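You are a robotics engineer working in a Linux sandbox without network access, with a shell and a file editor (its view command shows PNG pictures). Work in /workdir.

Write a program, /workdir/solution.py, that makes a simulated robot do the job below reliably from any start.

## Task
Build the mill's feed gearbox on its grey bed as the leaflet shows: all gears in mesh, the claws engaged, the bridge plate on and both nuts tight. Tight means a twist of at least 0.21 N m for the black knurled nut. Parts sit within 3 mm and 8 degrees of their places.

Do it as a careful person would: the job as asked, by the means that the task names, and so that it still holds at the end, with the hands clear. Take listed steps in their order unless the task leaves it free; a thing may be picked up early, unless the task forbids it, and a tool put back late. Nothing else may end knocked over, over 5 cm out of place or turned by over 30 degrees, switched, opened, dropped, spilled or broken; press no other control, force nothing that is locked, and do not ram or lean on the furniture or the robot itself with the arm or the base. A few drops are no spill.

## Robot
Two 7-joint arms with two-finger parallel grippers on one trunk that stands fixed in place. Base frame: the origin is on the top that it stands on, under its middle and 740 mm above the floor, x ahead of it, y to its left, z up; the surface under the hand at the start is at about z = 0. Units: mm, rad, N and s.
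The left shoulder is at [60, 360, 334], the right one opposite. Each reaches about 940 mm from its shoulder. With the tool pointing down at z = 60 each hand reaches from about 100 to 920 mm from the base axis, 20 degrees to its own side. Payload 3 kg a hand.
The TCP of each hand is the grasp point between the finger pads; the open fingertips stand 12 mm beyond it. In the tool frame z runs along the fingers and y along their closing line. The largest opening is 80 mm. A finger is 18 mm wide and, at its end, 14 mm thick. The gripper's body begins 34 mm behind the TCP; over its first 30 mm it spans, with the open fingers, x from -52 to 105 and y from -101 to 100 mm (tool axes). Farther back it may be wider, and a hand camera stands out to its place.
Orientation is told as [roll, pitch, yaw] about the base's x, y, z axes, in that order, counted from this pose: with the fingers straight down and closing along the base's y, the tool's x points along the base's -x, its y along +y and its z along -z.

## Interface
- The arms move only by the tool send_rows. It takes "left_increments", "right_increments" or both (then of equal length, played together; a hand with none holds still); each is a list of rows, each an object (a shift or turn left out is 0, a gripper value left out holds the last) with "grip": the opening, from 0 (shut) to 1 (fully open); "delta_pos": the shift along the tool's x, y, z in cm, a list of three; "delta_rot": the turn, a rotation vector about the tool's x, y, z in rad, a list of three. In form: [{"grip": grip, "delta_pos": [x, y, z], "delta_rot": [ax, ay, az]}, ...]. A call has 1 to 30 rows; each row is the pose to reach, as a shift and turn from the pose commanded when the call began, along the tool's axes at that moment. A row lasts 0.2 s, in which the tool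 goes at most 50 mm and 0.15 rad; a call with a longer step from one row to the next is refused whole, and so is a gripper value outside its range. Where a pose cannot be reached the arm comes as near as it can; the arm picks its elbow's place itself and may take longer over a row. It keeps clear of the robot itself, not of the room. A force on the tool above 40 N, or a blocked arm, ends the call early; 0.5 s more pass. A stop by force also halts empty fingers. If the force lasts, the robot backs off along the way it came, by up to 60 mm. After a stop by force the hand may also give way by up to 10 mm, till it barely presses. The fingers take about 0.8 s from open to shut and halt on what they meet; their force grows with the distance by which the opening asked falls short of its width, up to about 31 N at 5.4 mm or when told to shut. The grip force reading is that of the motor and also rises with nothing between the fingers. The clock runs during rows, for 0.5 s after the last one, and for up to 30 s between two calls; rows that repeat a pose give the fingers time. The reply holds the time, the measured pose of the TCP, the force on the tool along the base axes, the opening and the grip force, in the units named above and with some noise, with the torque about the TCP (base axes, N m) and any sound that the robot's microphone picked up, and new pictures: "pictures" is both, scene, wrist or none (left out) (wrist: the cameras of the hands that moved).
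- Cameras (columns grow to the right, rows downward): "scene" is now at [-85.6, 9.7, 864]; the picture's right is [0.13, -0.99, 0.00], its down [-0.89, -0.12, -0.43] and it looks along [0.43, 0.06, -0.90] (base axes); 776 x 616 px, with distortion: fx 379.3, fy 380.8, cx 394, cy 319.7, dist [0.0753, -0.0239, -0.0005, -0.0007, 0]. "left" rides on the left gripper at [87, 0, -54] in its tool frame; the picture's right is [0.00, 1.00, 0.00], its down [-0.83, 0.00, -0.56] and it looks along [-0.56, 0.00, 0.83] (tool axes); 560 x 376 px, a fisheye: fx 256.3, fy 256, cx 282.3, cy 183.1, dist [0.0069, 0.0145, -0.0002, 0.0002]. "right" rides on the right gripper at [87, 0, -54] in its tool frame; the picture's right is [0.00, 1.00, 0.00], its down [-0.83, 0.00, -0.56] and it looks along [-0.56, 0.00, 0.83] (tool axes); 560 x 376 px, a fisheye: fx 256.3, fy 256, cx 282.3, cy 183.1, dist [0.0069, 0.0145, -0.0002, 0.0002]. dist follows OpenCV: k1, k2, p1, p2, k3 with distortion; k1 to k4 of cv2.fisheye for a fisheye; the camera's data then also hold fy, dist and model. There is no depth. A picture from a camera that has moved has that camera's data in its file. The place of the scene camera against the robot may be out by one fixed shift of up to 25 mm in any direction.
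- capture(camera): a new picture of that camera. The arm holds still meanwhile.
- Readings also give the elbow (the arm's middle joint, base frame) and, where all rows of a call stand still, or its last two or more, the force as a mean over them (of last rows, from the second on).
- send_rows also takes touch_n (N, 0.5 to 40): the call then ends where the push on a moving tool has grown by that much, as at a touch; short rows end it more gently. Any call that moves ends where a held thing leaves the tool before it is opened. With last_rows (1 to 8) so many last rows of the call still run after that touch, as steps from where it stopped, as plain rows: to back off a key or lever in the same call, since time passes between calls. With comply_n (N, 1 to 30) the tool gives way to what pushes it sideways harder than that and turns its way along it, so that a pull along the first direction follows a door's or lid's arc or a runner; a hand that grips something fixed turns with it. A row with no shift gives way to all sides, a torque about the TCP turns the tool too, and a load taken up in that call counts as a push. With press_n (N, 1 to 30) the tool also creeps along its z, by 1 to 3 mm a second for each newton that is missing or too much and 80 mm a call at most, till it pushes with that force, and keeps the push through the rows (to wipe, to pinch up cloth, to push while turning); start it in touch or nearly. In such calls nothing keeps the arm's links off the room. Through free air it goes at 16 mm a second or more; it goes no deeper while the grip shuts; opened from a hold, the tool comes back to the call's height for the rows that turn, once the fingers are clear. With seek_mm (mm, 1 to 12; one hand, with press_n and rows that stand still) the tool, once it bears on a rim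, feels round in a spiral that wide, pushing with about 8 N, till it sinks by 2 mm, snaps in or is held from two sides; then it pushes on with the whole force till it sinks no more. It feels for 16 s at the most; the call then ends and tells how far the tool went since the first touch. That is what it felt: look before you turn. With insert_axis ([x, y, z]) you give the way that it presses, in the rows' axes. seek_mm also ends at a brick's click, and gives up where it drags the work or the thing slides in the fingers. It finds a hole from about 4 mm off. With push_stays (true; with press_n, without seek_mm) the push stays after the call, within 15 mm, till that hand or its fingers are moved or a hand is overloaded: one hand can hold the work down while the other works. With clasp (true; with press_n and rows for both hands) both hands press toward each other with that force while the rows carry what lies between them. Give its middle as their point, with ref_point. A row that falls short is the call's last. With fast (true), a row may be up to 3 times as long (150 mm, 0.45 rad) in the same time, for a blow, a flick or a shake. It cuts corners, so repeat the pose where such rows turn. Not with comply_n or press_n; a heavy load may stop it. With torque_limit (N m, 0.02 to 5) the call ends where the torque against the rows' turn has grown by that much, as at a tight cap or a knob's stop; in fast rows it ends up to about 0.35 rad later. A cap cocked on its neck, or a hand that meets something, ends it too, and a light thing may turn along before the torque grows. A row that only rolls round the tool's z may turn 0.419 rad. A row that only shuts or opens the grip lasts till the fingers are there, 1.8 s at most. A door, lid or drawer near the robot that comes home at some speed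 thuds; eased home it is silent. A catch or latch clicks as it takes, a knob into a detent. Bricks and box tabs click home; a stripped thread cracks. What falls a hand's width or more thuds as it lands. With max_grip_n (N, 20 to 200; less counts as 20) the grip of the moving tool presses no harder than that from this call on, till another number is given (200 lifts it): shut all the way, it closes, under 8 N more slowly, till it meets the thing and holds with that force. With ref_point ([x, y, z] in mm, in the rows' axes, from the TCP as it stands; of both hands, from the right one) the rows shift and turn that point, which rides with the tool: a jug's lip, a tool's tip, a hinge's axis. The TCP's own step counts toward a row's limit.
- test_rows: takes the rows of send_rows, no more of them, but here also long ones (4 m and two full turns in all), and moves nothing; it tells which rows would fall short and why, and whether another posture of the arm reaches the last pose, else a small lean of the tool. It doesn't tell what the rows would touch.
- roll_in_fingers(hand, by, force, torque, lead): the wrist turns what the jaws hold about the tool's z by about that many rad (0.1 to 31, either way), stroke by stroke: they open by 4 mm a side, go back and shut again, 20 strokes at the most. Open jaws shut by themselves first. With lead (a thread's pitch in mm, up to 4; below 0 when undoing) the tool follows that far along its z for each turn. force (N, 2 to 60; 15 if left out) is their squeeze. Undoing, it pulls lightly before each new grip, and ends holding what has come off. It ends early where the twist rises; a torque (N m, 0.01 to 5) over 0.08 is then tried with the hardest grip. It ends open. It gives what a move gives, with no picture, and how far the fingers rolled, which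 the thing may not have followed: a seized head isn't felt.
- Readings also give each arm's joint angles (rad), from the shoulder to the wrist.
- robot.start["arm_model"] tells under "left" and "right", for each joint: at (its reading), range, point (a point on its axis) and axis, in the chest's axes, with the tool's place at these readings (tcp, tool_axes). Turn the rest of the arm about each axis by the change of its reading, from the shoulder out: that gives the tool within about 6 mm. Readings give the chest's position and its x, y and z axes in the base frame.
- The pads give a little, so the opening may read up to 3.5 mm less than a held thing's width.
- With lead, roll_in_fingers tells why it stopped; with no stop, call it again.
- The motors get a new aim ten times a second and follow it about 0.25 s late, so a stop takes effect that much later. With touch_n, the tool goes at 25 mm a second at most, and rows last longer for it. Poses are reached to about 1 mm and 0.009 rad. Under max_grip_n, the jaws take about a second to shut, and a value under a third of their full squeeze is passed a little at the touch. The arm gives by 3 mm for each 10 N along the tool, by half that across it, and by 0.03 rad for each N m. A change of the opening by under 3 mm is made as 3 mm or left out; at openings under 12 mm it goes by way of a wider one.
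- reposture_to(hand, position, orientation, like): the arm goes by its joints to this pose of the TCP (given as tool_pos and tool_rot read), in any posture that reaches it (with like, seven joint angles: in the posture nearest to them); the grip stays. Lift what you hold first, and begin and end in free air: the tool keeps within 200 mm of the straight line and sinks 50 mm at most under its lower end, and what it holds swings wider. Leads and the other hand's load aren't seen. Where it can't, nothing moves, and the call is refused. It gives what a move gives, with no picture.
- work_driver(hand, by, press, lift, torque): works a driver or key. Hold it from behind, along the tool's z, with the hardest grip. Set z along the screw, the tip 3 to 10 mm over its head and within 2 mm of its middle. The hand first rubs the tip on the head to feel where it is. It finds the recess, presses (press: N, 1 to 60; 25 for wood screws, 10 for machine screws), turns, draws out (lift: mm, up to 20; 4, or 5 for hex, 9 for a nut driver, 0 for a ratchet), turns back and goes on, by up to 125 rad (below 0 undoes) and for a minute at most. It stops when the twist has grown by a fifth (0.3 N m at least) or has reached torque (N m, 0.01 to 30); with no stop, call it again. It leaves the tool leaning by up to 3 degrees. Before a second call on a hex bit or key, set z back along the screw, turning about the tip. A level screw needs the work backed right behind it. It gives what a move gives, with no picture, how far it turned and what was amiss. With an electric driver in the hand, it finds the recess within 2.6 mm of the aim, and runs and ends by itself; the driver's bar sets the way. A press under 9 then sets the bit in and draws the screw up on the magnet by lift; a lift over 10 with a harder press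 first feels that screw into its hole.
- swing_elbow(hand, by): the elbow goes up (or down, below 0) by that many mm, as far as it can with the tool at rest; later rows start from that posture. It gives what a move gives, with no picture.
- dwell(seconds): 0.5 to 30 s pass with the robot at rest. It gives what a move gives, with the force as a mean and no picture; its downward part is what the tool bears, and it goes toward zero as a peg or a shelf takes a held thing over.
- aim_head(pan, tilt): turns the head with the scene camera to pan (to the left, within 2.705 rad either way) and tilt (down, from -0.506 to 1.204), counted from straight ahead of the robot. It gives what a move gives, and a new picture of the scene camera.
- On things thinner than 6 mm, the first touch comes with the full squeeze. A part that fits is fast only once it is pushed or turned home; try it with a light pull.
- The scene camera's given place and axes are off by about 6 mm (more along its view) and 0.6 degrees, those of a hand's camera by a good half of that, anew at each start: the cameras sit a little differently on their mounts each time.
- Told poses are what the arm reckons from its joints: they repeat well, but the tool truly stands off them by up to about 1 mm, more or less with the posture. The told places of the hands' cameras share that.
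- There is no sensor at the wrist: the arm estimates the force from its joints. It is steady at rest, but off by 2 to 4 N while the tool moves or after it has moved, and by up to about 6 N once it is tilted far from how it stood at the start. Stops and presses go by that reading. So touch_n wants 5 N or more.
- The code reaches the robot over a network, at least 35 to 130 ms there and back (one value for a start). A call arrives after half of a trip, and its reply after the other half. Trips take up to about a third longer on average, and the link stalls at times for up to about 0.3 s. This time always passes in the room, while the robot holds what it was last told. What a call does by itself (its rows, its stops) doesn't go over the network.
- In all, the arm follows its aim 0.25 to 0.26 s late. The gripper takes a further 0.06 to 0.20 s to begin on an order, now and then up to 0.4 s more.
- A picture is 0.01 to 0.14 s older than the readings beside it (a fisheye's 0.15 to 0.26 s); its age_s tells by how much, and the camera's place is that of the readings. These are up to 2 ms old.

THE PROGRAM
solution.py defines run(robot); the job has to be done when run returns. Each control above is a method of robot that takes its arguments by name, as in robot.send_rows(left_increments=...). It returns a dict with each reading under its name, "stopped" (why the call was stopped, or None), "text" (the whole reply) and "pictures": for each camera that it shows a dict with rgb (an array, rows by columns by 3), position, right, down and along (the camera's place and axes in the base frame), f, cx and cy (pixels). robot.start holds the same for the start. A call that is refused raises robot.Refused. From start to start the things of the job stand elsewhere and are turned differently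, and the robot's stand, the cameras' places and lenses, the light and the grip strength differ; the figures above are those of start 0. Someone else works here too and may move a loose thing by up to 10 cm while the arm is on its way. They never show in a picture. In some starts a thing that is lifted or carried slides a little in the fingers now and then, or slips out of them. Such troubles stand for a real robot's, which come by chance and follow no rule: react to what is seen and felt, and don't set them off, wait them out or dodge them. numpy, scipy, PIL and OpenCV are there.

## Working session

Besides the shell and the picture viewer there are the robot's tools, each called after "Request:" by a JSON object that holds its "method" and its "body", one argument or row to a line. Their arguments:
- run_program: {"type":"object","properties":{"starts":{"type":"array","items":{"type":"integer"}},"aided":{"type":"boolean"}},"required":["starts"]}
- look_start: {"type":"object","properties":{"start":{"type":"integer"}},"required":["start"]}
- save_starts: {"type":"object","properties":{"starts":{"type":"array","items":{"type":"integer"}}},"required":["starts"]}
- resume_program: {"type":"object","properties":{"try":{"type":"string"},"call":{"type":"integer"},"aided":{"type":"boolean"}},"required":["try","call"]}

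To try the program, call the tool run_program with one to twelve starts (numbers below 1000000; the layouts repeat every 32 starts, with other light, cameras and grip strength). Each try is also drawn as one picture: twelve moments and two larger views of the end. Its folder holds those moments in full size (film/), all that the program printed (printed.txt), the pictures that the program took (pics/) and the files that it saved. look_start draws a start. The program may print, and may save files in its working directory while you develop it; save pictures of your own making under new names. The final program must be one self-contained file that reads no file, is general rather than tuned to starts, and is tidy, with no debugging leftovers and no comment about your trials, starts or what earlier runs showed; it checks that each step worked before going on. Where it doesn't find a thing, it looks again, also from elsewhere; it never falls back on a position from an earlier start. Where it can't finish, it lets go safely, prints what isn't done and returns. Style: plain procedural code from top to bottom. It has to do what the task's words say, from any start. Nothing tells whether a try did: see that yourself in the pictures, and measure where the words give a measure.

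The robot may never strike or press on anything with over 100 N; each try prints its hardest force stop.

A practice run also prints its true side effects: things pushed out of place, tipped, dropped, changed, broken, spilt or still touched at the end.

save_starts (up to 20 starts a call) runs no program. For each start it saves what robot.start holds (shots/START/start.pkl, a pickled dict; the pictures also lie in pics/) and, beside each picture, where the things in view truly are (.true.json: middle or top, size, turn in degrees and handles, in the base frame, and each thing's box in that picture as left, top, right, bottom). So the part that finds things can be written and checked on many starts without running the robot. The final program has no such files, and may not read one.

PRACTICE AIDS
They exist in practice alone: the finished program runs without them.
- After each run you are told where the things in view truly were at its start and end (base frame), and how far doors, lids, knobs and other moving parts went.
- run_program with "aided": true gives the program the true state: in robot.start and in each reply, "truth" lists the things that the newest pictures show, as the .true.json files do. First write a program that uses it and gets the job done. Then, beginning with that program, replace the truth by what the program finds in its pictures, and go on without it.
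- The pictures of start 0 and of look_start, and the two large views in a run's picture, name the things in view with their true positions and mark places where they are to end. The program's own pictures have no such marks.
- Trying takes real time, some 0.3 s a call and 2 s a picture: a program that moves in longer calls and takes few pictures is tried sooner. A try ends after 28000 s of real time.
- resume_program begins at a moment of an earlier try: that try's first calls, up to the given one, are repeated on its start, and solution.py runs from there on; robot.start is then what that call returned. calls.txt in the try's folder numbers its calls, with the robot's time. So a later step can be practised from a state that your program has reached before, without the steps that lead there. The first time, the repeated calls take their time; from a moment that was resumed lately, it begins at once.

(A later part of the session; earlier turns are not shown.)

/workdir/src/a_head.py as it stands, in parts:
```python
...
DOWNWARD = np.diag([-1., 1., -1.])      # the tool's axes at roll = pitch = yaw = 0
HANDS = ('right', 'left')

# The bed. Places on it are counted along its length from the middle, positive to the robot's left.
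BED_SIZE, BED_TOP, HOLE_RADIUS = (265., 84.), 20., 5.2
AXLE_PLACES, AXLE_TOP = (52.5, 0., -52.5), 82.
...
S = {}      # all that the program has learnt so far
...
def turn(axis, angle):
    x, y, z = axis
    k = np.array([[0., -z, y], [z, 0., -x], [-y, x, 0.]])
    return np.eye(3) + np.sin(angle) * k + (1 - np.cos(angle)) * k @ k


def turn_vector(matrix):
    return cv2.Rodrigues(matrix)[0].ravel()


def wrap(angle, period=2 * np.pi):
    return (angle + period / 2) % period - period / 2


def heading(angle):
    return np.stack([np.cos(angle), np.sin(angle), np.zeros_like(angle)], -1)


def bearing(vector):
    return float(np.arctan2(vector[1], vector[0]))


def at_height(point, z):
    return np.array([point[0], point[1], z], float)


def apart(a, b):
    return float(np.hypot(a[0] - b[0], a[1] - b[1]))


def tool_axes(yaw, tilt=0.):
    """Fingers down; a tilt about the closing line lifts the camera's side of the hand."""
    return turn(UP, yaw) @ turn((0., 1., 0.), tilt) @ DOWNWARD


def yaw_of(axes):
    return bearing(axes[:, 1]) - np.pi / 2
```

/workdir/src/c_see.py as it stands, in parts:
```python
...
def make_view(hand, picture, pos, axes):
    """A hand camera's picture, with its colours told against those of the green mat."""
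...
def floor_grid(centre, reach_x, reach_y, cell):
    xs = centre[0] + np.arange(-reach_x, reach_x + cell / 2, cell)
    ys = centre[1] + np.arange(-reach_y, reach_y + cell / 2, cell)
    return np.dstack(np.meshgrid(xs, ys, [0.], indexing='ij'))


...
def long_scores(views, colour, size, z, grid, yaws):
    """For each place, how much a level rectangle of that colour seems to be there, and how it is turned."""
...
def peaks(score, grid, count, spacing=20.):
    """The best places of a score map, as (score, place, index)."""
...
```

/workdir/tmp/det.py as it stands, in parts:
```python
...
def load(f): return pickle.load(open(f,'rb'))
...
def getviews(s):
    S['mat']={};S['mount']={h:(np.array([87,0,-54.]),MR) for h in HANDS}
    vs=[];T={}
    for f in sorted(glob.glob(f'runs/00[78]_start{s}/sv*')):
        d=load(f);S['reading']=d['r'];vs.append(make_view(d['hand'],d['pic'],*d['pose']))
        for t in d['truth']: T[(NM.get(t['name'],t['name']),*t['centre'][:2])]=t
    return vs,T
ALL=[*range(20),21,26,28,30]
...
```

```bash
cd /workdir; cat tmp/det.py; cat tmp/ba.py; cat src/x_vis.py; cat solution.py | tail -60; cat svm.py
```

```text
import sys,glob,pickle
for f in ('a_head','c_see'): exec(open(f'src/{f}.py').read())
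np.set_printoptions(precision=2,suppress=True,linewidth=200)
def load(f): return pickle.load(open(f,'rb'))
MR=np.array([[0,1,0],[-np.cos(.597),0,-np.sin(.597)],[-np.sin(.597),0,np.cos(.597)]]).T
NM={'flanged bush':'bush','short spacer':'spacer','blue pillar':'pillar','black knurled nut':'nut','bridge plate':'plate','steel axle':'axle'}
def getviews(s):
    S['mat']={};S['mount']={h:(np.array([87,0,-54.]),MR) for h in HANDS}
    vs=[];T={}
    for f in sorted(glob.glob(f'runs/00[78]_start{s}/sv*')):
        d=load(f);S['reading']=d['r'];vs.append(make_view(d['hand'],d['pic'],*d['pose']))
        for t in d['truth']: T[(NM.get(t['name'],t['name']),*t['centre'][:2])]=t
    return vs,T
ALL=[*range(20),21,26,28,30]
if __name__=='__main__':
  for s in ALL:
    vs,T=getviews(s)
    g=floor_grid((280,150),300,700,3.)
    sc,yw=long_scores(vs,'bed',BED_SIZE,20,g,np.pi/2+np.arange(-.3,.31,.05))
    p=peaks(sc,g,2,150);bed=p[0][1]
    o=f'{s} bed {p[0][0]:.2f}/{p[1][0]:.2f} {bed[:2]} {yw[p[0][2]]:.2f} |'
    g=floor_grid((280,bed[1]),290,520,2.)
    for k in PARTS:
        if k=='axle': continue
        n=PARTS[k]['count']
        if k=='plate': sc,yw=long_scores(vs,'bright',PLATE_SIZE,10,g,np.arange(0,np.pi,.07)); p=peaks(sc,g,2,130)
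        else: p=peaks(round_scores(vs,k,g)[0],g,n+1,30)
        e=max(min(apart(q[1],t[1:]) for t in T if t[0]==k) for q in p[:n])
        o+=f' {k[:5]} {p[n-1][0]:.2f}/{p[n][0]:.2f}'+(f' ERR{e:.0f}' if e>6 else '')
    sc,yw=long_scores(vs,'wood',STAND_SIZE,20,g,np.arange(0,np.pi,.1)); p=peaks(sc,g,2,100)
    e=min(apart(p[0][1],t[1:]) for t in T if t[0]=='axle')
    print(o,f'stand {p[0][0]:.2f}/{p[1][0]:.2f} {e:.0f}', 'dy',[int(f(t[2]-bed[1] for t in T if t[0] in PARTS)) for f in (min,max)],flush=True)
import sys; sys.path.insert(0,'src')
from x_vis import *
np.set_printoptions(precision=3,suppress=True,linewidth=200)
def holes(x):
    return [np.array([x[0]+s*x[4]*np.cos(x[2]),x[1]+s*x[4]*np.sin(x[2]),x[3]]) for s in(-1,0,1)]
for h in ('right','left'):
  ds=[load(f) for f in sorted(glob.glob(f'runs/009_start0/cal_{h}*'))]
  for mode,nf in (('tool',6),('tool',9),('cam',6)):
    mk=(lambda d,f:cam_tool(d,f)) if mode=='tool' else (lambda d,f:cam_of(d['pic'],f))
    x=np.r_[267,53,np.pi/2,24,51.3,5.5,np.zeros(nf)]
    for it,reach in enumerate((14,10,6,3,2.5)):
        obs=[]
        for d in ds:
            v=mk(d,x[6:]); o=[]
            for j,c in enumerate(holes(x)):
                uv=project(v,c)
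                if not(20<uv[0]<540 and 15<uv[1]<300) or (uv[1]>235 and abs(uv[0]-282)>70): continue
                e,n,w=circle_edges(v,c,x[5],reach,1); o.append((j,e,n,w>0.3*np.median(w)))
            obs.append(o)
        def res(x,split=False):
            out=[];H=holes(x)
            for d,o in zip(ds,obs):
                v=mk(d,x[6:])
                for j,e,n,w in o:
                    r=np.sum((project(v,circle(H[j],x[5]))-e)*n,1)*w
                    out.append(np.linalg.lstsq(n,r,rcond=None)[0] if split else r)
            return np.array(out) if split else np.concatenate(out)
        s=least_squares(res,x,loss='soft_l1',f_scale=.3);x=s.x
    r=res(x,True)
    print(h,mode,x[:6],x[6:9],x[9:12]*1000,x[12:],'rms px',np.sqrt((r**2).mean(0)))
    if mode=='tool' and nf==6: np.save(f'tmp/fix0_{h}.npy',x)
import numpy as np, cv2, pickle, glob
def load(f): return pickle.load(open(f,'rb'))
def cam_of(pic,fix=None):
    R=np.array([pic['right'],pic['down'],pic['along']]).T
    u,_,vt=np.linalg.svd(R); R=u@vt
    p=np.array(pic['position'],float)
    if fix is not None:
        p=p+R@fix[:3]; R=R@cv2.Rodrigues(np.array(fix[3:6],float))[0]
    return dict(R=R,p=p,f=np.array([pic['f'],pic['fy']]),c=np.array([pic['cx'],pic['cy']]),k=np.array(pic['dist']),rgb=pic['rgb'])
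def project(v,P):
    c=(np.asarray(P,float)-v['p'])@v['R']
    r=np.hypot(c[...,0],c[...,1])+1e-9
    t=np.arctan2(r,c[...,2]);t2=t*t;k=v['k']
    d=t*(1+t2*(k[0]+t2*(k[1]+t2*(k[2]+t2*k[3]))))
    return c[...,:2]*(d/r)[...,None]*v['f']+v['c']
def rays(v,uv):
    m=(np.asarray(uv,float)-v['c'])/v['f']
    d=np.linalg.norm(m,axis=-1)+1e-9;t=d.copy();k=v['k']
    for _ in range(8):
        t2=t*t;t=d/(1+t2*(k[0]+t2*(k[1]+t2*(k[2]+t2*k[3]))))
    return np.concatenate([m*(np.sin(t)/d)[...,None],np.cos(t)[...,None]],-1)@v['R'].T
def on_plane(v,uv,z):
    d=rays(v,uv); return v['p']+d*((z-v['p'][2])/d[...,2])[...,None]
def rect(v,c,z,half,res,img=None,half2=None):
    half2=half2 or half
    xs=c[0]+np.arange(half,-half,-res);ys=c[1]+np.arange(half2,-half2,-res)
    X,Y=np.meshgrid(xs,ys,indexing='ij')
    uv=project(v,np.dstack([X,Y,X*0+z])).astype(np.float32)
    return cv2.remap(v['rgb'] if img is None else img,uv[...,0],uv[...,1],cv2.INTER_CUBIC)
from scipy.optimize import least_squares
from scipy.ndimage import map_coordinates, gaussian_filter1d
from scipy.spatial.transform import Rotation
MOUNT_R=np.array([[0,1,0],[-np.cos(.597),0,-np.sin(.597)],[-np.sin(.597),0,np.cos(.597)]]).T
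MOUNT_P=np.array([87,0,-54.])
def cam_tool(d,fix=np.zeros(6)):
    v=cam_of(d['pic']);p,R=d['pose']
    v['p']=p+R@(MOUNT_P+fix[:3]); v['R']=R@MOUNT_R@cv2.Rodrigues(np.array(fix[3:6],float))[0]
    if len(fix)>6: v['f']=v['f']*(1+fix[6])
    if len(fix)>7: v['c']=v['c']+fix[7:9]
    return v
def circle(c,r,n=40):
    a=np.arange(n)*2*np.pi/n
    return np.array(c)+r*np.c_[np.cos(a),np.sin(a),0*a]
def find_edges(img,uv,nrm,reach,sign):
    s=np.arange(-reach,reach+.01,.25)
    P=uv[:,None]+nrm[:,None]*s[None,:,None]
    prof=map_coordinates(img,[P[...,1],P[...,0]],order=1,mode='nearest')
    g=gaussian_filter1d(prof,3,axis=1,order=1,mode='nearest')
    g=g*sign if sign else np.abs(g)
    i=np.clip(g.argmax(1),1,len(s)-2);k=np.arange(len(uv))
    a,b,c=g[k,i-1],g[k,i],g[k,i+1]
    o=s[i]+.25*np.clip(.5*(a-c)/(a-2*b+c-1e-9),-1,1)
    return uv+nrm*o[:,None],b
def circle_edges(v,c,r,reach,sign,img=None,n=40):
    uv=project(v,circle(c,r,n));t=np.roll(uv,-1,0)-np.roll(uv,1,0)
    nrm=np.c_[t[:,1],-t[:,0]];nrm/=np.linalg.norm(nrm,axis=1)[:,None]
    nrm*=np.sign(np.sum(nrm*(uv-uv.mean(0))))
    img=v['rgb'].astype(float).mean(2) if img is None else img
    e,w=find_edges(img,uv,nrm,reach,sign)
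    return e,nrm,w
        return call('reposture_to',hand=h,position=pos.tolist(),orientation=Rotation.from_matrix(axes@DOWN).as_euler('xyz').tolist(),like=q.tolist())
    except S['robot'].Refused as e:
        print('refused',h,pos,e); return None
def slide(h,pos,axes,grip=None,step=30,hold=0,**kw):
    p0,Ra=pose(h)
    d=Ra.T@(np.array(pos,float)-p0); w=rotvec(Ra.T@axes)
    n=int(max(1,np.ceil(np.linalg.norm(d)/step),np.ceil(np.linalg.norm(w)/.13)))
    rows=[{'delta_pos':(d*(i/n)/10).tolist(),'delta_rot':(w*i/n).tolist()} for i in list(range(1,n+1))+[n]*hold]
    if grip is not None:
        for x in rows: x['grip']=grip
    r=call('send_rows',**{h+'_increments':rows},**kw)
    return r
def snap(h,name):
    r=call('capture',camera=h)
    pickle.dump({'pic':r['pictures'][h],'truth':r.get('truth'),'pose':pose(h),'r':{k:v for k,v in S['r'].items() if k not in('pictures','truth')},'hand':h},open(name+'.pkl','wb'))
    return r
def polar(h,th,r,z):
    return np.r_[shoulder(h)[:2]+r*np.array([np.cos(th),np.sin(th)]),z]
def park(h):
    th=1.4 if h=='left' else -1.4
    return go(h,polar(h,th,480,380),tool_axes(th))
def begin(robot):
    S['robot']=robot;S['start']=S['r']=robot.start
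def look(h,name,hold=2):
    r=call('send_rows',**{h+'_increments':[{}]*hold},pictures='wrist')
    pickle.dump({'pic':r['pictures'][h],'truth':r.get('truth'),'pose':pose(h),'r':{k:v for k,v in S['r'].items() if k not in('pictures','truth')},'hand':h},open(name+'.pkl','wb'))
    return r
def run(robot):
    begin(robot)
    np.set_printoptions(precision=2,suppress=True)
    park('left')
    c=np.array([267,53,0.])
    for h in ('right','left'):
        k=0
        th=np.arctan2(*(c-shoulder(h))[1::-1]); s=1 if h=='right' else -1
        for z,tilt,psis in ((130,0,(-1.8,-.9,0,.9,1.8,2.7,3.4)),(220,0,(3,1.5,0,-1.5)),(130,.5,(0,1.5,3))):
            for psi in psis:
                if go(h,c+[0,0,z],tool_axes(th+s*psi,tilt)):
                    a=pose(h)[0]; look(h,f'cal_{h}{k:02d}'); print(h,k,a-c,pose(h)[0]-c)
                k+=1
        R=tool_axes(th)
        go(h,c+[0,0,130],R)
        for d in ([20,0,0],[0,20,0],[0,0,20],[0,0,0]):
            t=c+[0,0,130]+d
            for i in range(3):
                slide(h,t,R); e=pose(h)[0]-t
                call('dwell',seconds=1)
                print('slide',d,e,pose(h)[0]-t,rotvec(pose(h)[1]@R.T)*1000)
        if h=='right':
            for n,p,z in (('steel',(469,13),23),('cream',(357,-55),19),('black',(432,-227),42),('nut',(372,-221),17),('spacer',(241,-96),23),('pillar',(417,114),48),('bush',(502,222),47),('plate',(503,-209),10),('axle',(322,271),82),('stud',(268,-50),100),('brass',(216,-275),24)):
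                th=np.arctan2(p[1]+360,p[0]-60)
                p=np.array([*p,z])
                if n!='brass':
                    R=tool_axes(th)
                    go(h,[p[0],p[1],170],R); slide(h,p+[0,0,25+(n=='spacer')*60+(n in('nut','cream','plate'))*15],R); look(h,'cu_'+n+'0'); slide(h,[p[0],p[1],170],R)
                R=tool_axes(th,.6)
                q=p+[0,0,120]-R@[87,0,-54]
                go(h,[q[0],q[1],170],R); slide(h,q+[0,0,(n=='spacer')*50],R); look(h,'cu_'+n+'1'); slide(h,[q[0],q[1],170],R)
            go(h,polar(h,0,400,300),tool_axes(0))
        park(h)
import pickle,numpy as np,cv2,sys,glob
d=sys.argv[1]
fs=sorted(glob.glob(d+'/'+sys.argv[2]+'*.pkl'))
ims=[]
for f in fs:
    im=pickle.load(open(f,'rb'))['pic']['rgb'][::-1,::-1].copy()
    cv2.putText(im,f.split('/')[-1][:-4],(5,20),0,0.6,(255,255,0),1); ims.append(im)
while len(ims)%3: ims.append(ims[0]*0)
cv2.imwrite('tmp/m2.png',np.vstack([np.hstack(ims[i:i+3]) for i in range(0,len(ims),3)])[:,:,::-1])
```

View /workdir/start0/pics/000_scene.png

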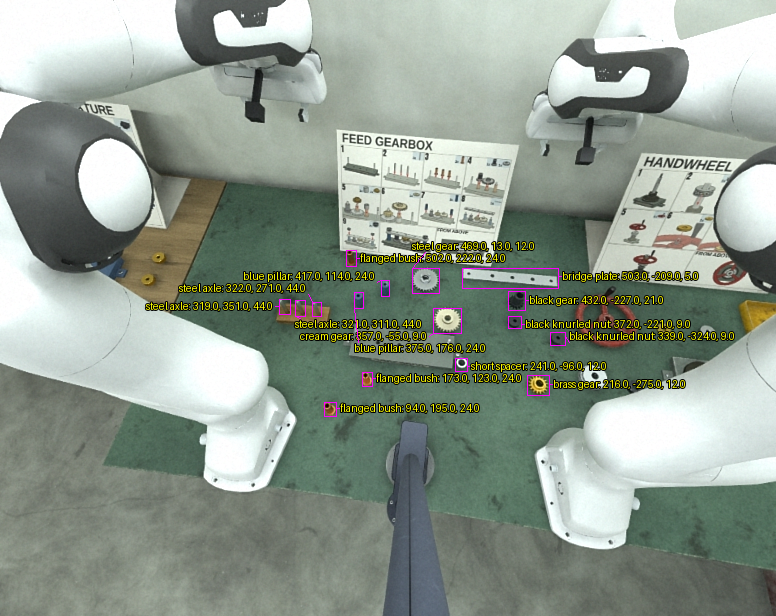

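```bash
cd /workdir; head -c 1500 runs/006_start21/printed.txt; echo; python3 -c "
import pickle,numpy as np,glob,json
np.set_printoptions(precision=2,suppress=True,linewidth=200)
s=pickle.load(open('shots/0/start.pkl','rb'))
print(s.keys())
m=s['arm_model']['right']
for k in m: print(k,np.array(m[k]).tolist())
print(s['arm_model']['left']['range'], s['arm_model']['left']['axis'])
for f in sorted(glob.glob('runs/007_start0/sv*')):
    d=pickle.load(open(f,'rb')); print(f[-14:],d['pose'][0],d['pose'][1][:,2])
for n in range(32):
    T={}
    for f in glob.glob(f'shots/{n}/pics/*.true.json'):
        j=json.load(open(f))
        for t in (j if isinstance(j,list) else j['things']): T[(t['name'],*t['centre'][:2])]=t
    for f in glob.glob(f'runs/00[78]_start{n}/sv*'):
        for t in pickle.load(open(f,'rb'))['truth']: T[(t['name'],*t['centre'][:2])]=t
    o=[]
    for k in T:
        r=sorted([np.hypot(k[1]-60,k[2]-y) for y in(360,-360)])
        if r[0]<300 and r[1]>780 and 'stand' not in k[0]: o.append(f'{k[0]}({k[1]:.0f},{k[2]:.0f}) {r[0]:.0f}/{r[1]:.0f}')
    print(n,len(T),o)
"
```

```text
t: 42.8
left_tool_pos: [142.6, 832.7, 378.8]
left_tool_rot: [0.0, 0.001, 1.4]
left_wrist_force: [0.5, -0.8, -2.7]
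left_torque: [-0.02, -0.01, -0.06]
left_gripper_width: 80.1
left_grasp_force: 0.0
left_joint angles: [-1.349, -0.236, -0.045, 2.208, -0.012, 1.171, 0.012]
left_elbow: [58.1, 367.0, 660.9]
right_tool_pos: [488.0, -649.9, 288.1]
right_tool_rot: [-0.038, 0.25, -0.595]
right_wrist_force: [-0.3, 1.6, 0.6]
right_torque: [-0.24, -0.03, -0.06]
right_gripper_width: 80.1
right_grasp_force: 0.0
right_joint angles: [-0.511, 0.096, -0.073, 2.025, -0.031, 1.271, 0.017]
right_elbow: [154.9, -420.1, 640.7]
chest position: [-0.0, -0.0, 334.0]
chest axes: [[1.0, 0.0, 0.0], [0.0, 1.0, 0.0], [0.0, 0.0, 1.0]]
stops so far: 2, the hardest at 40 N 36.80638408660889

dict_keys(['stopped', 'text', 't', 'left_tool_pos', 'left_tool_rot', 'left_wrist_force', 'left_torque', 'left_gripper_width', 'left_grasp_force', 'left_joint angles', 'left_elbow', 'right_tool_pos', 'right_tool_rot', 'right_wrist_force', 'right_torque', 'right_gripper_width', 'right_grasp_force', 'right_joint angles', 'right_elbow', 'chest position', 'chest axes', 'head pan, tilt', 'pictures', 'arm_model'])
at [0.13614, 0.17279, 0.04608, 1.95128, -0.0096, 1.01735, 0.18588]
range [[-2.86234, 2.86234], [-1.72788, 1.72788], [-2.86234, 2.86234], [0.10472, 3.03687], [-2.86234, 2.86234], [-0.57596, 3.12414], [-3.64774, 2.07694]]
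point [[60.0, -360.0, 0.0], [60.0, -360.0, 0.0], [113.8, -352.6, 311.3], [193.7, -337.8, 297.2], [557.6, -270.0, 165.7], [557.6, -270.0, 165.7], [644.1, -253.6, 58.7]]
axis [[0.0, 0.0, 1.0], [-0.1357, 0.9907, 0.0], [0.1703, 0.0233, 0.9851], [-0.1806, 0.9835, 0.0079], [0.8362, 0.1578, -0.5253], [-0.1856, 0.9826, -0.0002], [0.0005, -0.0001, -1.0]]
slides [False, False, False, False, False, False, False]
tcp [644.1, -253.7, -41.3]
tool_axes [[-1.0, -0.0008, -0.0005], [-0.0008, 1.0, -0.0001], [0.0005, -0.0001, -1.0]]
[[-2.86234, 2.86234], [-1.72788, 1.72788], [-2.86234, 2.86234], [0.10472, 3.03687], [-2.86234, 2.86234], [-0.57596, 3.12414], [-3.64774, 2.07694]] [[0.0, 0.0, -1.0], [0.0518, 0.9987, 0.0], [0.0773, -0.004, -0.997], [0.0373, 0.9993, -0.0011], [-0.9132, 0.0346, 0.406], [0.0379, 0.9993, 0.0001], [-0.0002, 0.0, 1.0]]
0/sv_left0.pkl [ 88.2 758.8 299.7] [-0.03 -0.43 -0.9 ]
0/sv_left1.pkl [277.2 696.6 300. ] [-0.24 -0.36 -0.9 ]
0/sv_left2.pkl [420.2 533.9 299.4] [-0.4  -0.19 -0.9 ]
0/sv_left3.pkl [458.  320.  300.4] [-0.43  0.04 -0.9 ]
0/sv_left4.pkl [378.5 117.2 300. ] [-0.35  0.27 -0.9 ]
0/sv_left5.pkl [204.4 -13.1 299.8] [-0.15  0.41 -0.9 ]
0/sv_left6.pkl [341.5 -76.9 289.6] [-0.14  0.21 -0.97]
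0/sv_left7.pkl [516.4 110.9 289.8] [-0.21  0.12 -0.97]
0/sv_left8.pkl [580.2 358.9 289.8] [-0.25  0.   -0.97]
0/sv_left9.pkl [489.2 653.3 289.6] [-0.2  -0.14 -0.97]
/sv_right0.pkl [ 428.  -515.5  300.3] [-0.4   0.17 -0.9 ]
/sv_right1.pkl [ 457.8 -319.   300. ] [-0.43 -0.04 -0.9 ]
/sv_right2.pkl [ 377.9 -117.7  299.9] [-0.34 -0.26 -0.9 ]
/sv_right3.pkl [204.6  13.6 299.6] [-0.15 -0.41 -0.9 ]
/sv_right4.pkl [341.4  78.  290.6] [-0.14 -0.21 -0.97]
/sv_right5.pkl [ 516.4 -110.9  289.9] [-0.21 -0.12 -0.97]
/sv_right6.pkl [ 579.9 -360.3  289.9] [-0.25 -0.   -0.97]
0 16 []
1 16 []
2 16 []
3 16 ['black knurled nut(344,-432) 293/841']
4 16 []
5 16 []
6 21 []
7 16 []
8 16 []
9 16 []
10 16 []
11 16 []
12 20 ['steel axle(263,579) 299/961', 'steel axle(253,540) 264/920', 'steel axle(243,501) 231/880', 'blue pillar(341,460) 298/867', 'flanged bush(93,543) 186/904']
13 16 []
14 16 ['flanged bush(220,404) 166/781']
15 16 []
16 16 ['blue pillar(335,383) 276/792']
17 16 ['steel gear(161,-464) 145/830', 'brass gear(303,-514) 288/907']
18 24 ['blue pillar(359,362) 299/781', 'black knurled nut(280,444) 235/834']
19 31 ['black gear(207,-504) 206/876', 'steel gear(226,-410) 173/788']
20 16 []
21 23 ['flanged bush(127,630) 278/992', 'brass gear(103,468) 116/829', 'black knurled nut(209,607) 288/978']
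22 16 []
23 16 []
24 16 []
25 16 []
26 18 ['steel axle(247,435) 201/817']
27 16 []
28 28 ['graduated dial(252,-500) 238/881']
29 16 []
30 23 ['black knurled nut(293,-452) 251/845']
31 16 ['steel axle(290,416) 237/809']
```

```bash
cd /workdir; cat > src/b_arm.py <<'EOF'
# ---------------------------------------------------------------- the arms

def call(name, **arguments):
    reply = getattr(S['robot'], name)(**arguments)
    if 'left_tool_pos' in reply:
        S['reading'] = reply
    return reply


def pose(hand):
    reading = S['reading']
    axes = Rotation.from_euler('xyz', reading[hand + '_tool_rot']).as_matrix() @ DOWNWARD
    return np.array(reading[hand + '_tool_pos']), axes


def opening(hand):
    return S['reading'][hand + '_gripper_width']


def shoulder(hand):
    return np.array(S['model'][hand]['point'][0]) + S['chest']


def around_shoulder(hand, inward, distance, z):
    """The point at that angle (toward the other arm) and distance from a shoulder, and its bearing."""
    angle = SIDE[hand] * inward
    return at_height(shoulder(hand) + distance * heading(angle), z), angle


def forward(hand, joints):
    """The tool's place and axes at these joint angles, and a point and the axis of each joint."""
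    model = S['model'][hand]
    axes, shift, points, lines = np.eye(3), S['chest'], [], []
    for axis, point, angle in zip(np.array(model['axis']), np.array(model['point']), joints - model['at']):
        points.append(axes @ point + shift)
        lines.append(axes @ axis)
        step = turn(axis / np.linalg.norm(axis), angle)
        shift = shift + axes @ (point - step @ point)
        axes = axes @ step
    return axes @ model['tcp'] + shift, axes @ np.transpose(model['tool_axes']), np.array(points), np.array(lines)


def solve_joints(hand, pos, axes, joints):
    """The joint angles for a pose that lie nearest to the given ones, or None."""
    low, high = np.transpose(S['model'][hand]['range']) + np.array([[.08], [-.08]])
    for _ in range(25):
        joints = np.clip(joints, low, high)
        now, now_axes, points, lines = forward(hand, joints)
        error = np.r_[(pos - now) / 300, turn_vector(axes @ now_axes.T)]
        if np.abs(error).max() < 2e-3:
            return joints
        jacobian = np.vstack([np.cross(lines, now - points).T / 300, lines.T])
        ease = np.array([1., 1., .2, 1., 1., 1., 1.])
        for _ in range(2):
            step = ease * (jacobian.T @ np.linalg.solve(jacobian * ease @ jacobian.T + 1e-4 * np.eye(6), error))
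            ease[((joints <= low) & (step < 0)) | ((joints >= high) & (step > 0))] = 0
        joints = joints + step * min(1., .4 / np.abs(step).max())
    return None


def posture(hand, pos, axes, low=None):
    """Elbow-up joint angles for a pose, from which the tool can also go straight down to the height low."""
    line = pos - shoulder(hand)
    twist = wrap(SIDE[hand] * (bearing(line) - yaw_of(axes)) + np.pi / 4) - np.pi / 4
    low = pos[2] if low is None else low
    tightest = at_height(pos, np.clip(shoulder(hand)[2] + WRIST_LENGTH * axes[2, 2], low, pos[2]))
    for swing in (0., .7, -.7) if apart(pos, shoulder(hand)) < 340 else (0.,):
        joints = np.array([SIDE[hand] * bearing(line), .2, 0., 2.2, swing, .75, twist])
        for point in (tightest, at_height(pos, low), tightest, pos):
            joints = None if joints is None else solve_joints(hand, point, axes, joints)
        if joints is not None and joints[3] > .55:
            return joints
    return None


def jump(hand, pos, axes, joints):
    """Goes to a pose by the joints. Tells whether it got there."""
    try:
        reply = call('reposture_to', hand=hand, position=pos.tolist(), like=joints.tolist(),
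                     orientation=Rotation.from_matrix(axes @ DOWNWARD).as_euler('xyz').tolist())
    except S['robot'].Refused as refusal:
        print('   refused', hand, pos, refusal)  #DBG
        return False
    arrived = not reply['stopped'] and np.linalg.norm(pose(hand)[0] - pos) < 5
    S['aim'][hand] = (pos, axes) if arrived else pose(hand)
    if not arrived or np.abs(joints - reply[hand + '_joint angles']).max() > .5: print('   jump', hand, pos, pose(hand)[0], reply['stopped'], joints, reply[hand + '_joint angles'])  #DBG
    return arrived


def move(hand, pos=None, axes=None, width=None, step=40., rest=0, **options):
    """Goes straight to a pose in steps, sets the opening, and then holds still for some rows."""
    start, start_axes = S['aim'][hand]
    pos = start if pos is None else pos
    axes = start_axes if axes is None else axes
    shift, spin = start_axes.T @ (pos - start), turn_vector(start_axes.T @ axes)
    count = int(np.clip(np.ceil(max(np.linalg.norm(shift) / step, np.linalg.norm(spin) / .12)), 1, 30 - rest))
    shares = np.minimum(np.arange(1, count + rest + 1) / count, 1)
    rows = [dict(delta_pos=(shift * share / 10).tolist(), delta_rot=(spin * share).tolist()) for share in shares]
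    if width is not None:
        rows = [dict(row, grip=float(np.clip(width / 80, 0, 1))) for row in rows]
    reply = call('send_rows', **{hand + '_increments': rows}, **options)
    S['aim'][hand] = pose(hand) if reply['stopped'] or 'press_n' in options else (pos, axes)
    return reply


def set_opening(hand, width):
    move(hand, width=width, rest=3)
    return opening(hand)


def rise(hand, z):
    pos = S['aim'][hand][0]
    if pos[2] < z:
        move(hand, at_height(pos, z))


def look(hand):
    picture = move(hand, rest=1, pictures='wrist')['pictures'][hand]
    return make_view(hand, picture, *pose(hand))


EOF
python3 - <<'EOF'
import re
p='/workdir/src/a_head.py'
s=open(p).read()
s=s.replace("HANDS = ('right', 'left')\n","HANDS = ('right', 'left')\nSIDE = {'right': 1, 'left': -1}\nWRIST_LENGTH = 210.\n")
open(p,'w').write(s)
EOF
cat > tmp/ik.py <<'EOF'
import pickle
for f in ('a_head','b_arm'): exec(open(f'src/{f}.py').read())
np.set_printoptions(precision=2,suppress=True,linewidth=200)
s=pickle.load(open('shots/0/start.pkl','rb'))
S['model']=s['arm_model'];S['chest']=np.array(s['chest position'])
for h in HANDS:
  for r in (120,150,180,210,240,270,300,500,780,800,830):
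    p,a=around_shoulder(h,.3,r,200)
    o=''
    t=time.time()
    for tilt in (0,.3,.6):
        o+=' '+''.join('x' if posture(h,p,tool_axes(a+SIDE[h]*psi,tilt),30) is not None else '.' for psi in np.arange(-3,3.2,.5))
    print(h,r,o,'%.2f'%(time.time()-t),posture(h,p,tool_axes(a),30))
EOF
python3 tmp/ik.py; python3 svm.py runs/009_start0 cal_right0[0-5]
```

```text
right 120  ............. ............. ............. 0.49 None
right 150  ............. ............. ......xx..... 0.47 None
right 180  ............. ............. ....xxxxx.... 0.43 None
right 210  ............. ............. ....xxxxx.... 0.46 None
right 240  ............. x...xxxxx.... .x.xxxxxxx.x. 0.39 None
right 270  ............. x...xxxxx..xx .x.xxxxxxx.x. 0.35 None
right 300  xxxxxxxxxxxxx x..xxxxxxx..x xx.xxxxxxx.x. 0.23 [ 1.24 -1.03 -1.12  2.92 -1.01  1.14  0.72]
right 500  xxxxxxxxxxxxx xxxxxxxxxxxxx .xxxxxxxxxxxx 0.09 [ 0.3   0.05  0.    2.38 -0.    0.71  0.  ]
right 780  xxxxxxxxxxxxx xxxx.....xxxx xxx.......xxx 0.11 [ 0.3   0.93 -0.    0.98 -0.    1.23  0.  ]
right 800  x.xxxxxxxxxxx xxx.......xxx xxx.......xxx 0.13 [ 0.3   1.09 -0.    0.68 -0.    1.36  0.  ]
right 830  ............. xx.........xx xxx.......xxx 0.14 None
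left 120  ............. ............. ............. 0.47 None
left 150  ............. ............. .....xxx..... 0.44 None
left 180  ............. ............. ....xxxxx.... 0.42 None
left 210  ............. ............. ....xxxxx.... 0.46 None
left 240  ............. x...xxxxx.... .x.xxxxxxx.x. 0.39 None
left 270  ............. x...xxxxx..xx .x.xxxxxxx.x. 0.35 None
left 300  xxxxxxxxxxxxx x..xxxxxxx..x xx.xxxxxxx.x. 0.24 [ 1.22 -1.   -1.1   2.92 -0.99  1.11  0.7 ]
left 500  xxxxxxxxxxxxx xxxxxxxxxxxxx .xxxxxxxxxxxx 0.09 [ 0.3   0.05  0.    2.38 -0.    0.71  0.  ]
left 780  xxxxxxxxxxxxx xxxx.....xxxx xxx.......xxx 0.11 [ 0.3   0.93 -0.    0.98  0.    1.23 -0.  ]
left 800  x.xxxxxxxxxxx xxx.......xxx xxx.......xxx 0.12 [ 0.3   1.09 -0.    0.68  0.    1.36 -0.  ]
left 830  ............. xx.........xx xxx.......xxx 0.15 None
```

View /workdir/tmp/m2.png

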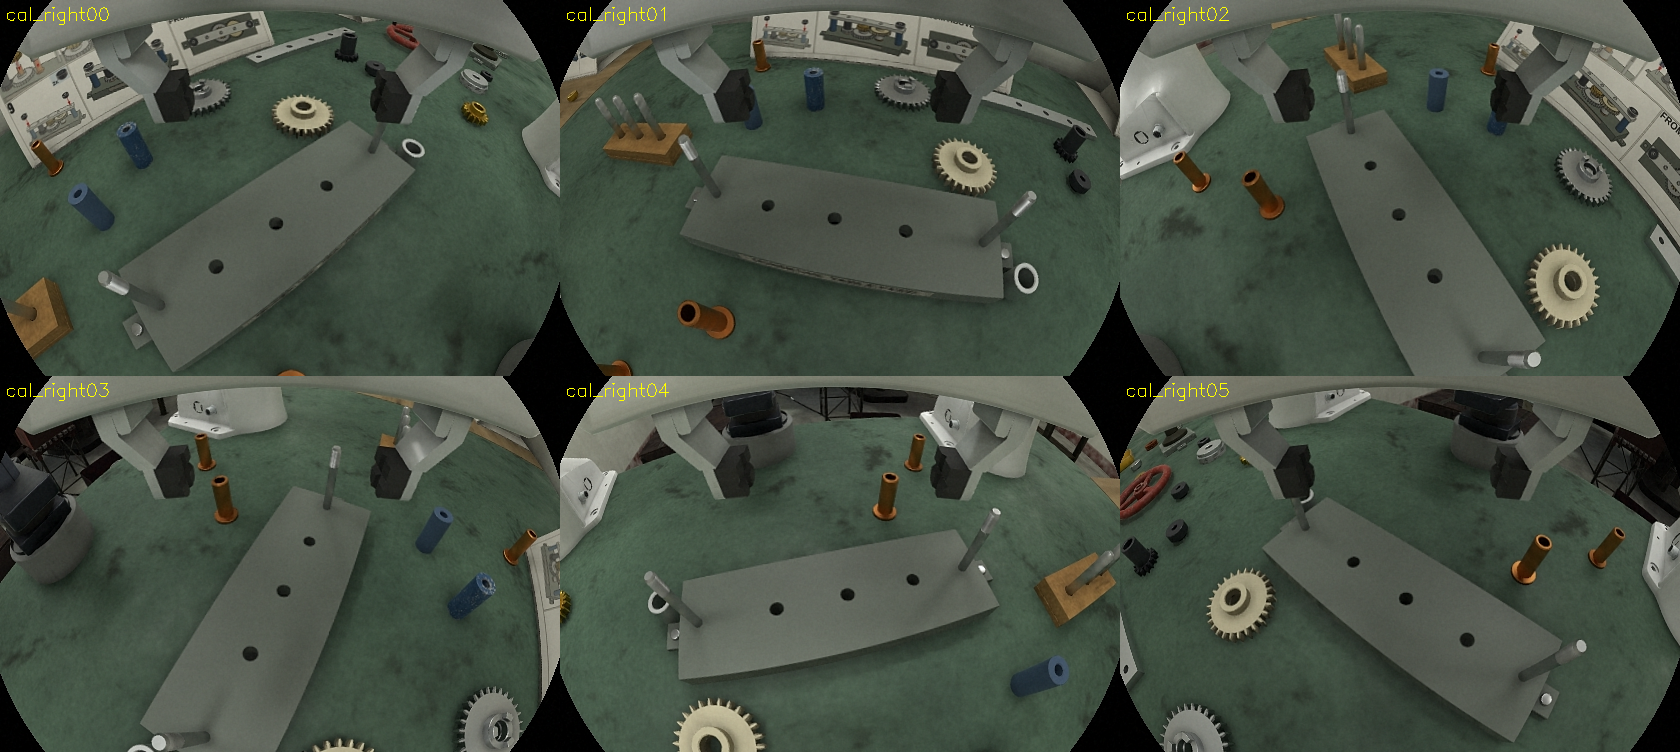

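```bash
cd /workdir; cat > tmp/ik2.py <<'EOF'
import pickle
for f in ('a_head','b_arm'): exec(open(f'src/{f}.py').read())
np.set_printoptions(precision=2,suppress=True,linewidth=200)
s=pickle.load(open('shots/0/start.pkl','rb'))
S['model']=s['arm_model'];S['chest']=np.array(s['chest position'])
h='right'
rng=np.random.default_rng(0)
lo,hi=np.transpose(S['model'][h]['range'])
for r in (280,250,224,200,170):
    p,a=around_shoulder(h,0,r,100)
    sols=[]
    for i in range(250):
        q=solve_joints(h,p,tool_axes(a),rng.uniform(lo,hi))
        if q is not None:
            P=forward(h,q)[2]; sols.append(np.r_[q,P[3]-shoulder(h),P[4]-shoulder(h)])
    sols.sort(key=lambda x:-x[9])
    print(r,len(sols))
    for x in sols[:4]: print('  ',x)
EOF
python3 tmp/ik2.py; cat > tmp/beds.py <<'EOF'
import sys; sys.path.insert(0,'tmp')
exec(open('tmp/det.py').read().split("if __name__")[0])
B={}
for s in ALL:
    vs,T=getviews(s)
    g=floor_grid((280,150),120,600,4.)
    sc,yw=long_scores(vs,'bed',BED_SIZE,20,g,np.pi/2+np.arange(-.3,.31,.05))
    p=peaks(sc,g,1,150);B[s]=(int(p[0][1][0]),int(p[0][1][1]))
print(B)
EOF
python3 tmp/beds.py; python3 -c "
import json,glob
for n in (20,22,23,24,25,27,29,31):
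    for f in glob.glob(f'/workdir/shots/{n}/pics/*scene.true.json'):
        j=json.load(open(f)); j=j if isinstance(j,list) else j['things']
        ys=[t['centre'][1] for t in j]; print(n,min(ys),max(ys))
"
```

```text
280 117
   [  0.58   0.23  -0.68   2.57  -2.78  -0.42  -3.57 141.41  30.31 292.87 360.09 -36.13 -26.63]
   [ -0.57   0.23   0.67   2.56   2.78  -0.42  -2.72 141.63 -29.74 292.84 360.38  36.2  -26.71]
   [ -2.57  -0.23   2.47   2.56  -2.78  -0.42  -3.56 141.82  29.88 292.74 360.5  -35.57 -26.95]
   [ -2.57  -0.23   2.47   2.56  -2.78  -0.42  -3.56 141.82  29.88 292.74 360.5  -35.56 -26.96]
250 19
   [ -0.75   0.18   0.87   2.67   2.75  -0.38  -2.67 123.27 -28.52 301.15 327.94  40.54 -26.95]
   [  2.37  -0.19  -2.25   2.67   2.75  -0.38  -2.66 122.99 -30.13 301.1  327.8   40.54 -26.58]
   [ -0.75   0.18   0.87   2.67   2.76  -0.38  -2.67 123.55 -29.03 300.99 328.55  39.87 -26.95]
   [ -0.76   0.19   0.88   2.67   2.75  -0.38  -2.66 123.54 -29.78 300.92 328.11  40.79 -26.93]
224 26
   [ -0.94   0.14   1.06   2.75   2.78  -0.35  -2.68 107.26 -24.85 307.54 303.07  39.04 -26.96]
   [  2.16  -0.15  -2.03   2.75   2.75  -0.35  -2.65 107.14 -27.04 307.38 301.56  41.79 -26.95]
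   [ -0.99   0.15   1.12   2.75   2.74  -0.35  -2.64 107.15 -27.75 307.33 301.1   42.66 -26.94]
   [ -1.02   0.16   1.17   2.75   2.71  -0.35  -2.6  107.15 -29.98 307.12 299.54  45.6  -26.93]
200 28
   [  1.85  -0.11  -1.71   2.82   2.78  -0.32  -2.67  91.39 -23.14 312.74 278.22  40.46 -26.91]
   [  1.84  -0.12  -1.7    2.82   2.77  -0.32  -2.65  91.41 -23.8  312.68 277.7   41.46 -26.95]
   [  1.84  -0.12  -1.69   2.82   2.76  -0.32  -2.64  91.43 -24.46 312.62 277.19  42.42 -26.99]
   [ -1.31   0.12   1.46   2.83   2.75  -0.33  -2.62  91.45 -25.47 312.56 276.31  44.01 -27.01]
170 24
   [ -1.88   0.11   2.04   2.92   2.78  -0.29  -2.64  70.41 -21.31 318.27 246.73  42.87 -26.85]
   [  1.26  -0.11  -1.11   2.92   2.78  -0.29  -2.64  70.48 -21.56 318.21 246.81  42.6  -26.9 ]
   [  1.27  -0.11  -1.11   2.92   2.78  -0.29  -2.64  70.52 -21.57 318.2  246.94  42.74 -26.84]
   [ -1.87   0.11   2.03   2.92   2.78  -0.29  -2.64  70.65 -21.55 318.2  246.86  42.83 -26.94]
{0: (268, 54), 1: (264, -62), 2: (268, 6), 3: (264, -54), 4: (268, -42), 5: (264, -42), 6: (268, 54), 7: (220, 6), 8: (268, -58), 9: (264, 42), 10: (268, -58), 11: (264, 58), 12: (268, 242), 13: (264, -154), 14: (268, 58), 15: (268, 6), 16: (264, 54), 17: (268, -154), 18: (268, 58), 19: (264, -158), 21: (268, 558), 26: (264, 154), 28: (268, -42), 30: (264, -98)}
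20 -336.0 275.0
22 -390.0 288.0
23 -314.0 385.0
24 -338.0 385.0
25 -366.0 276.0
27 -465.0 258.0
29 -365.0 265.0
31 -158.0 416.0
```

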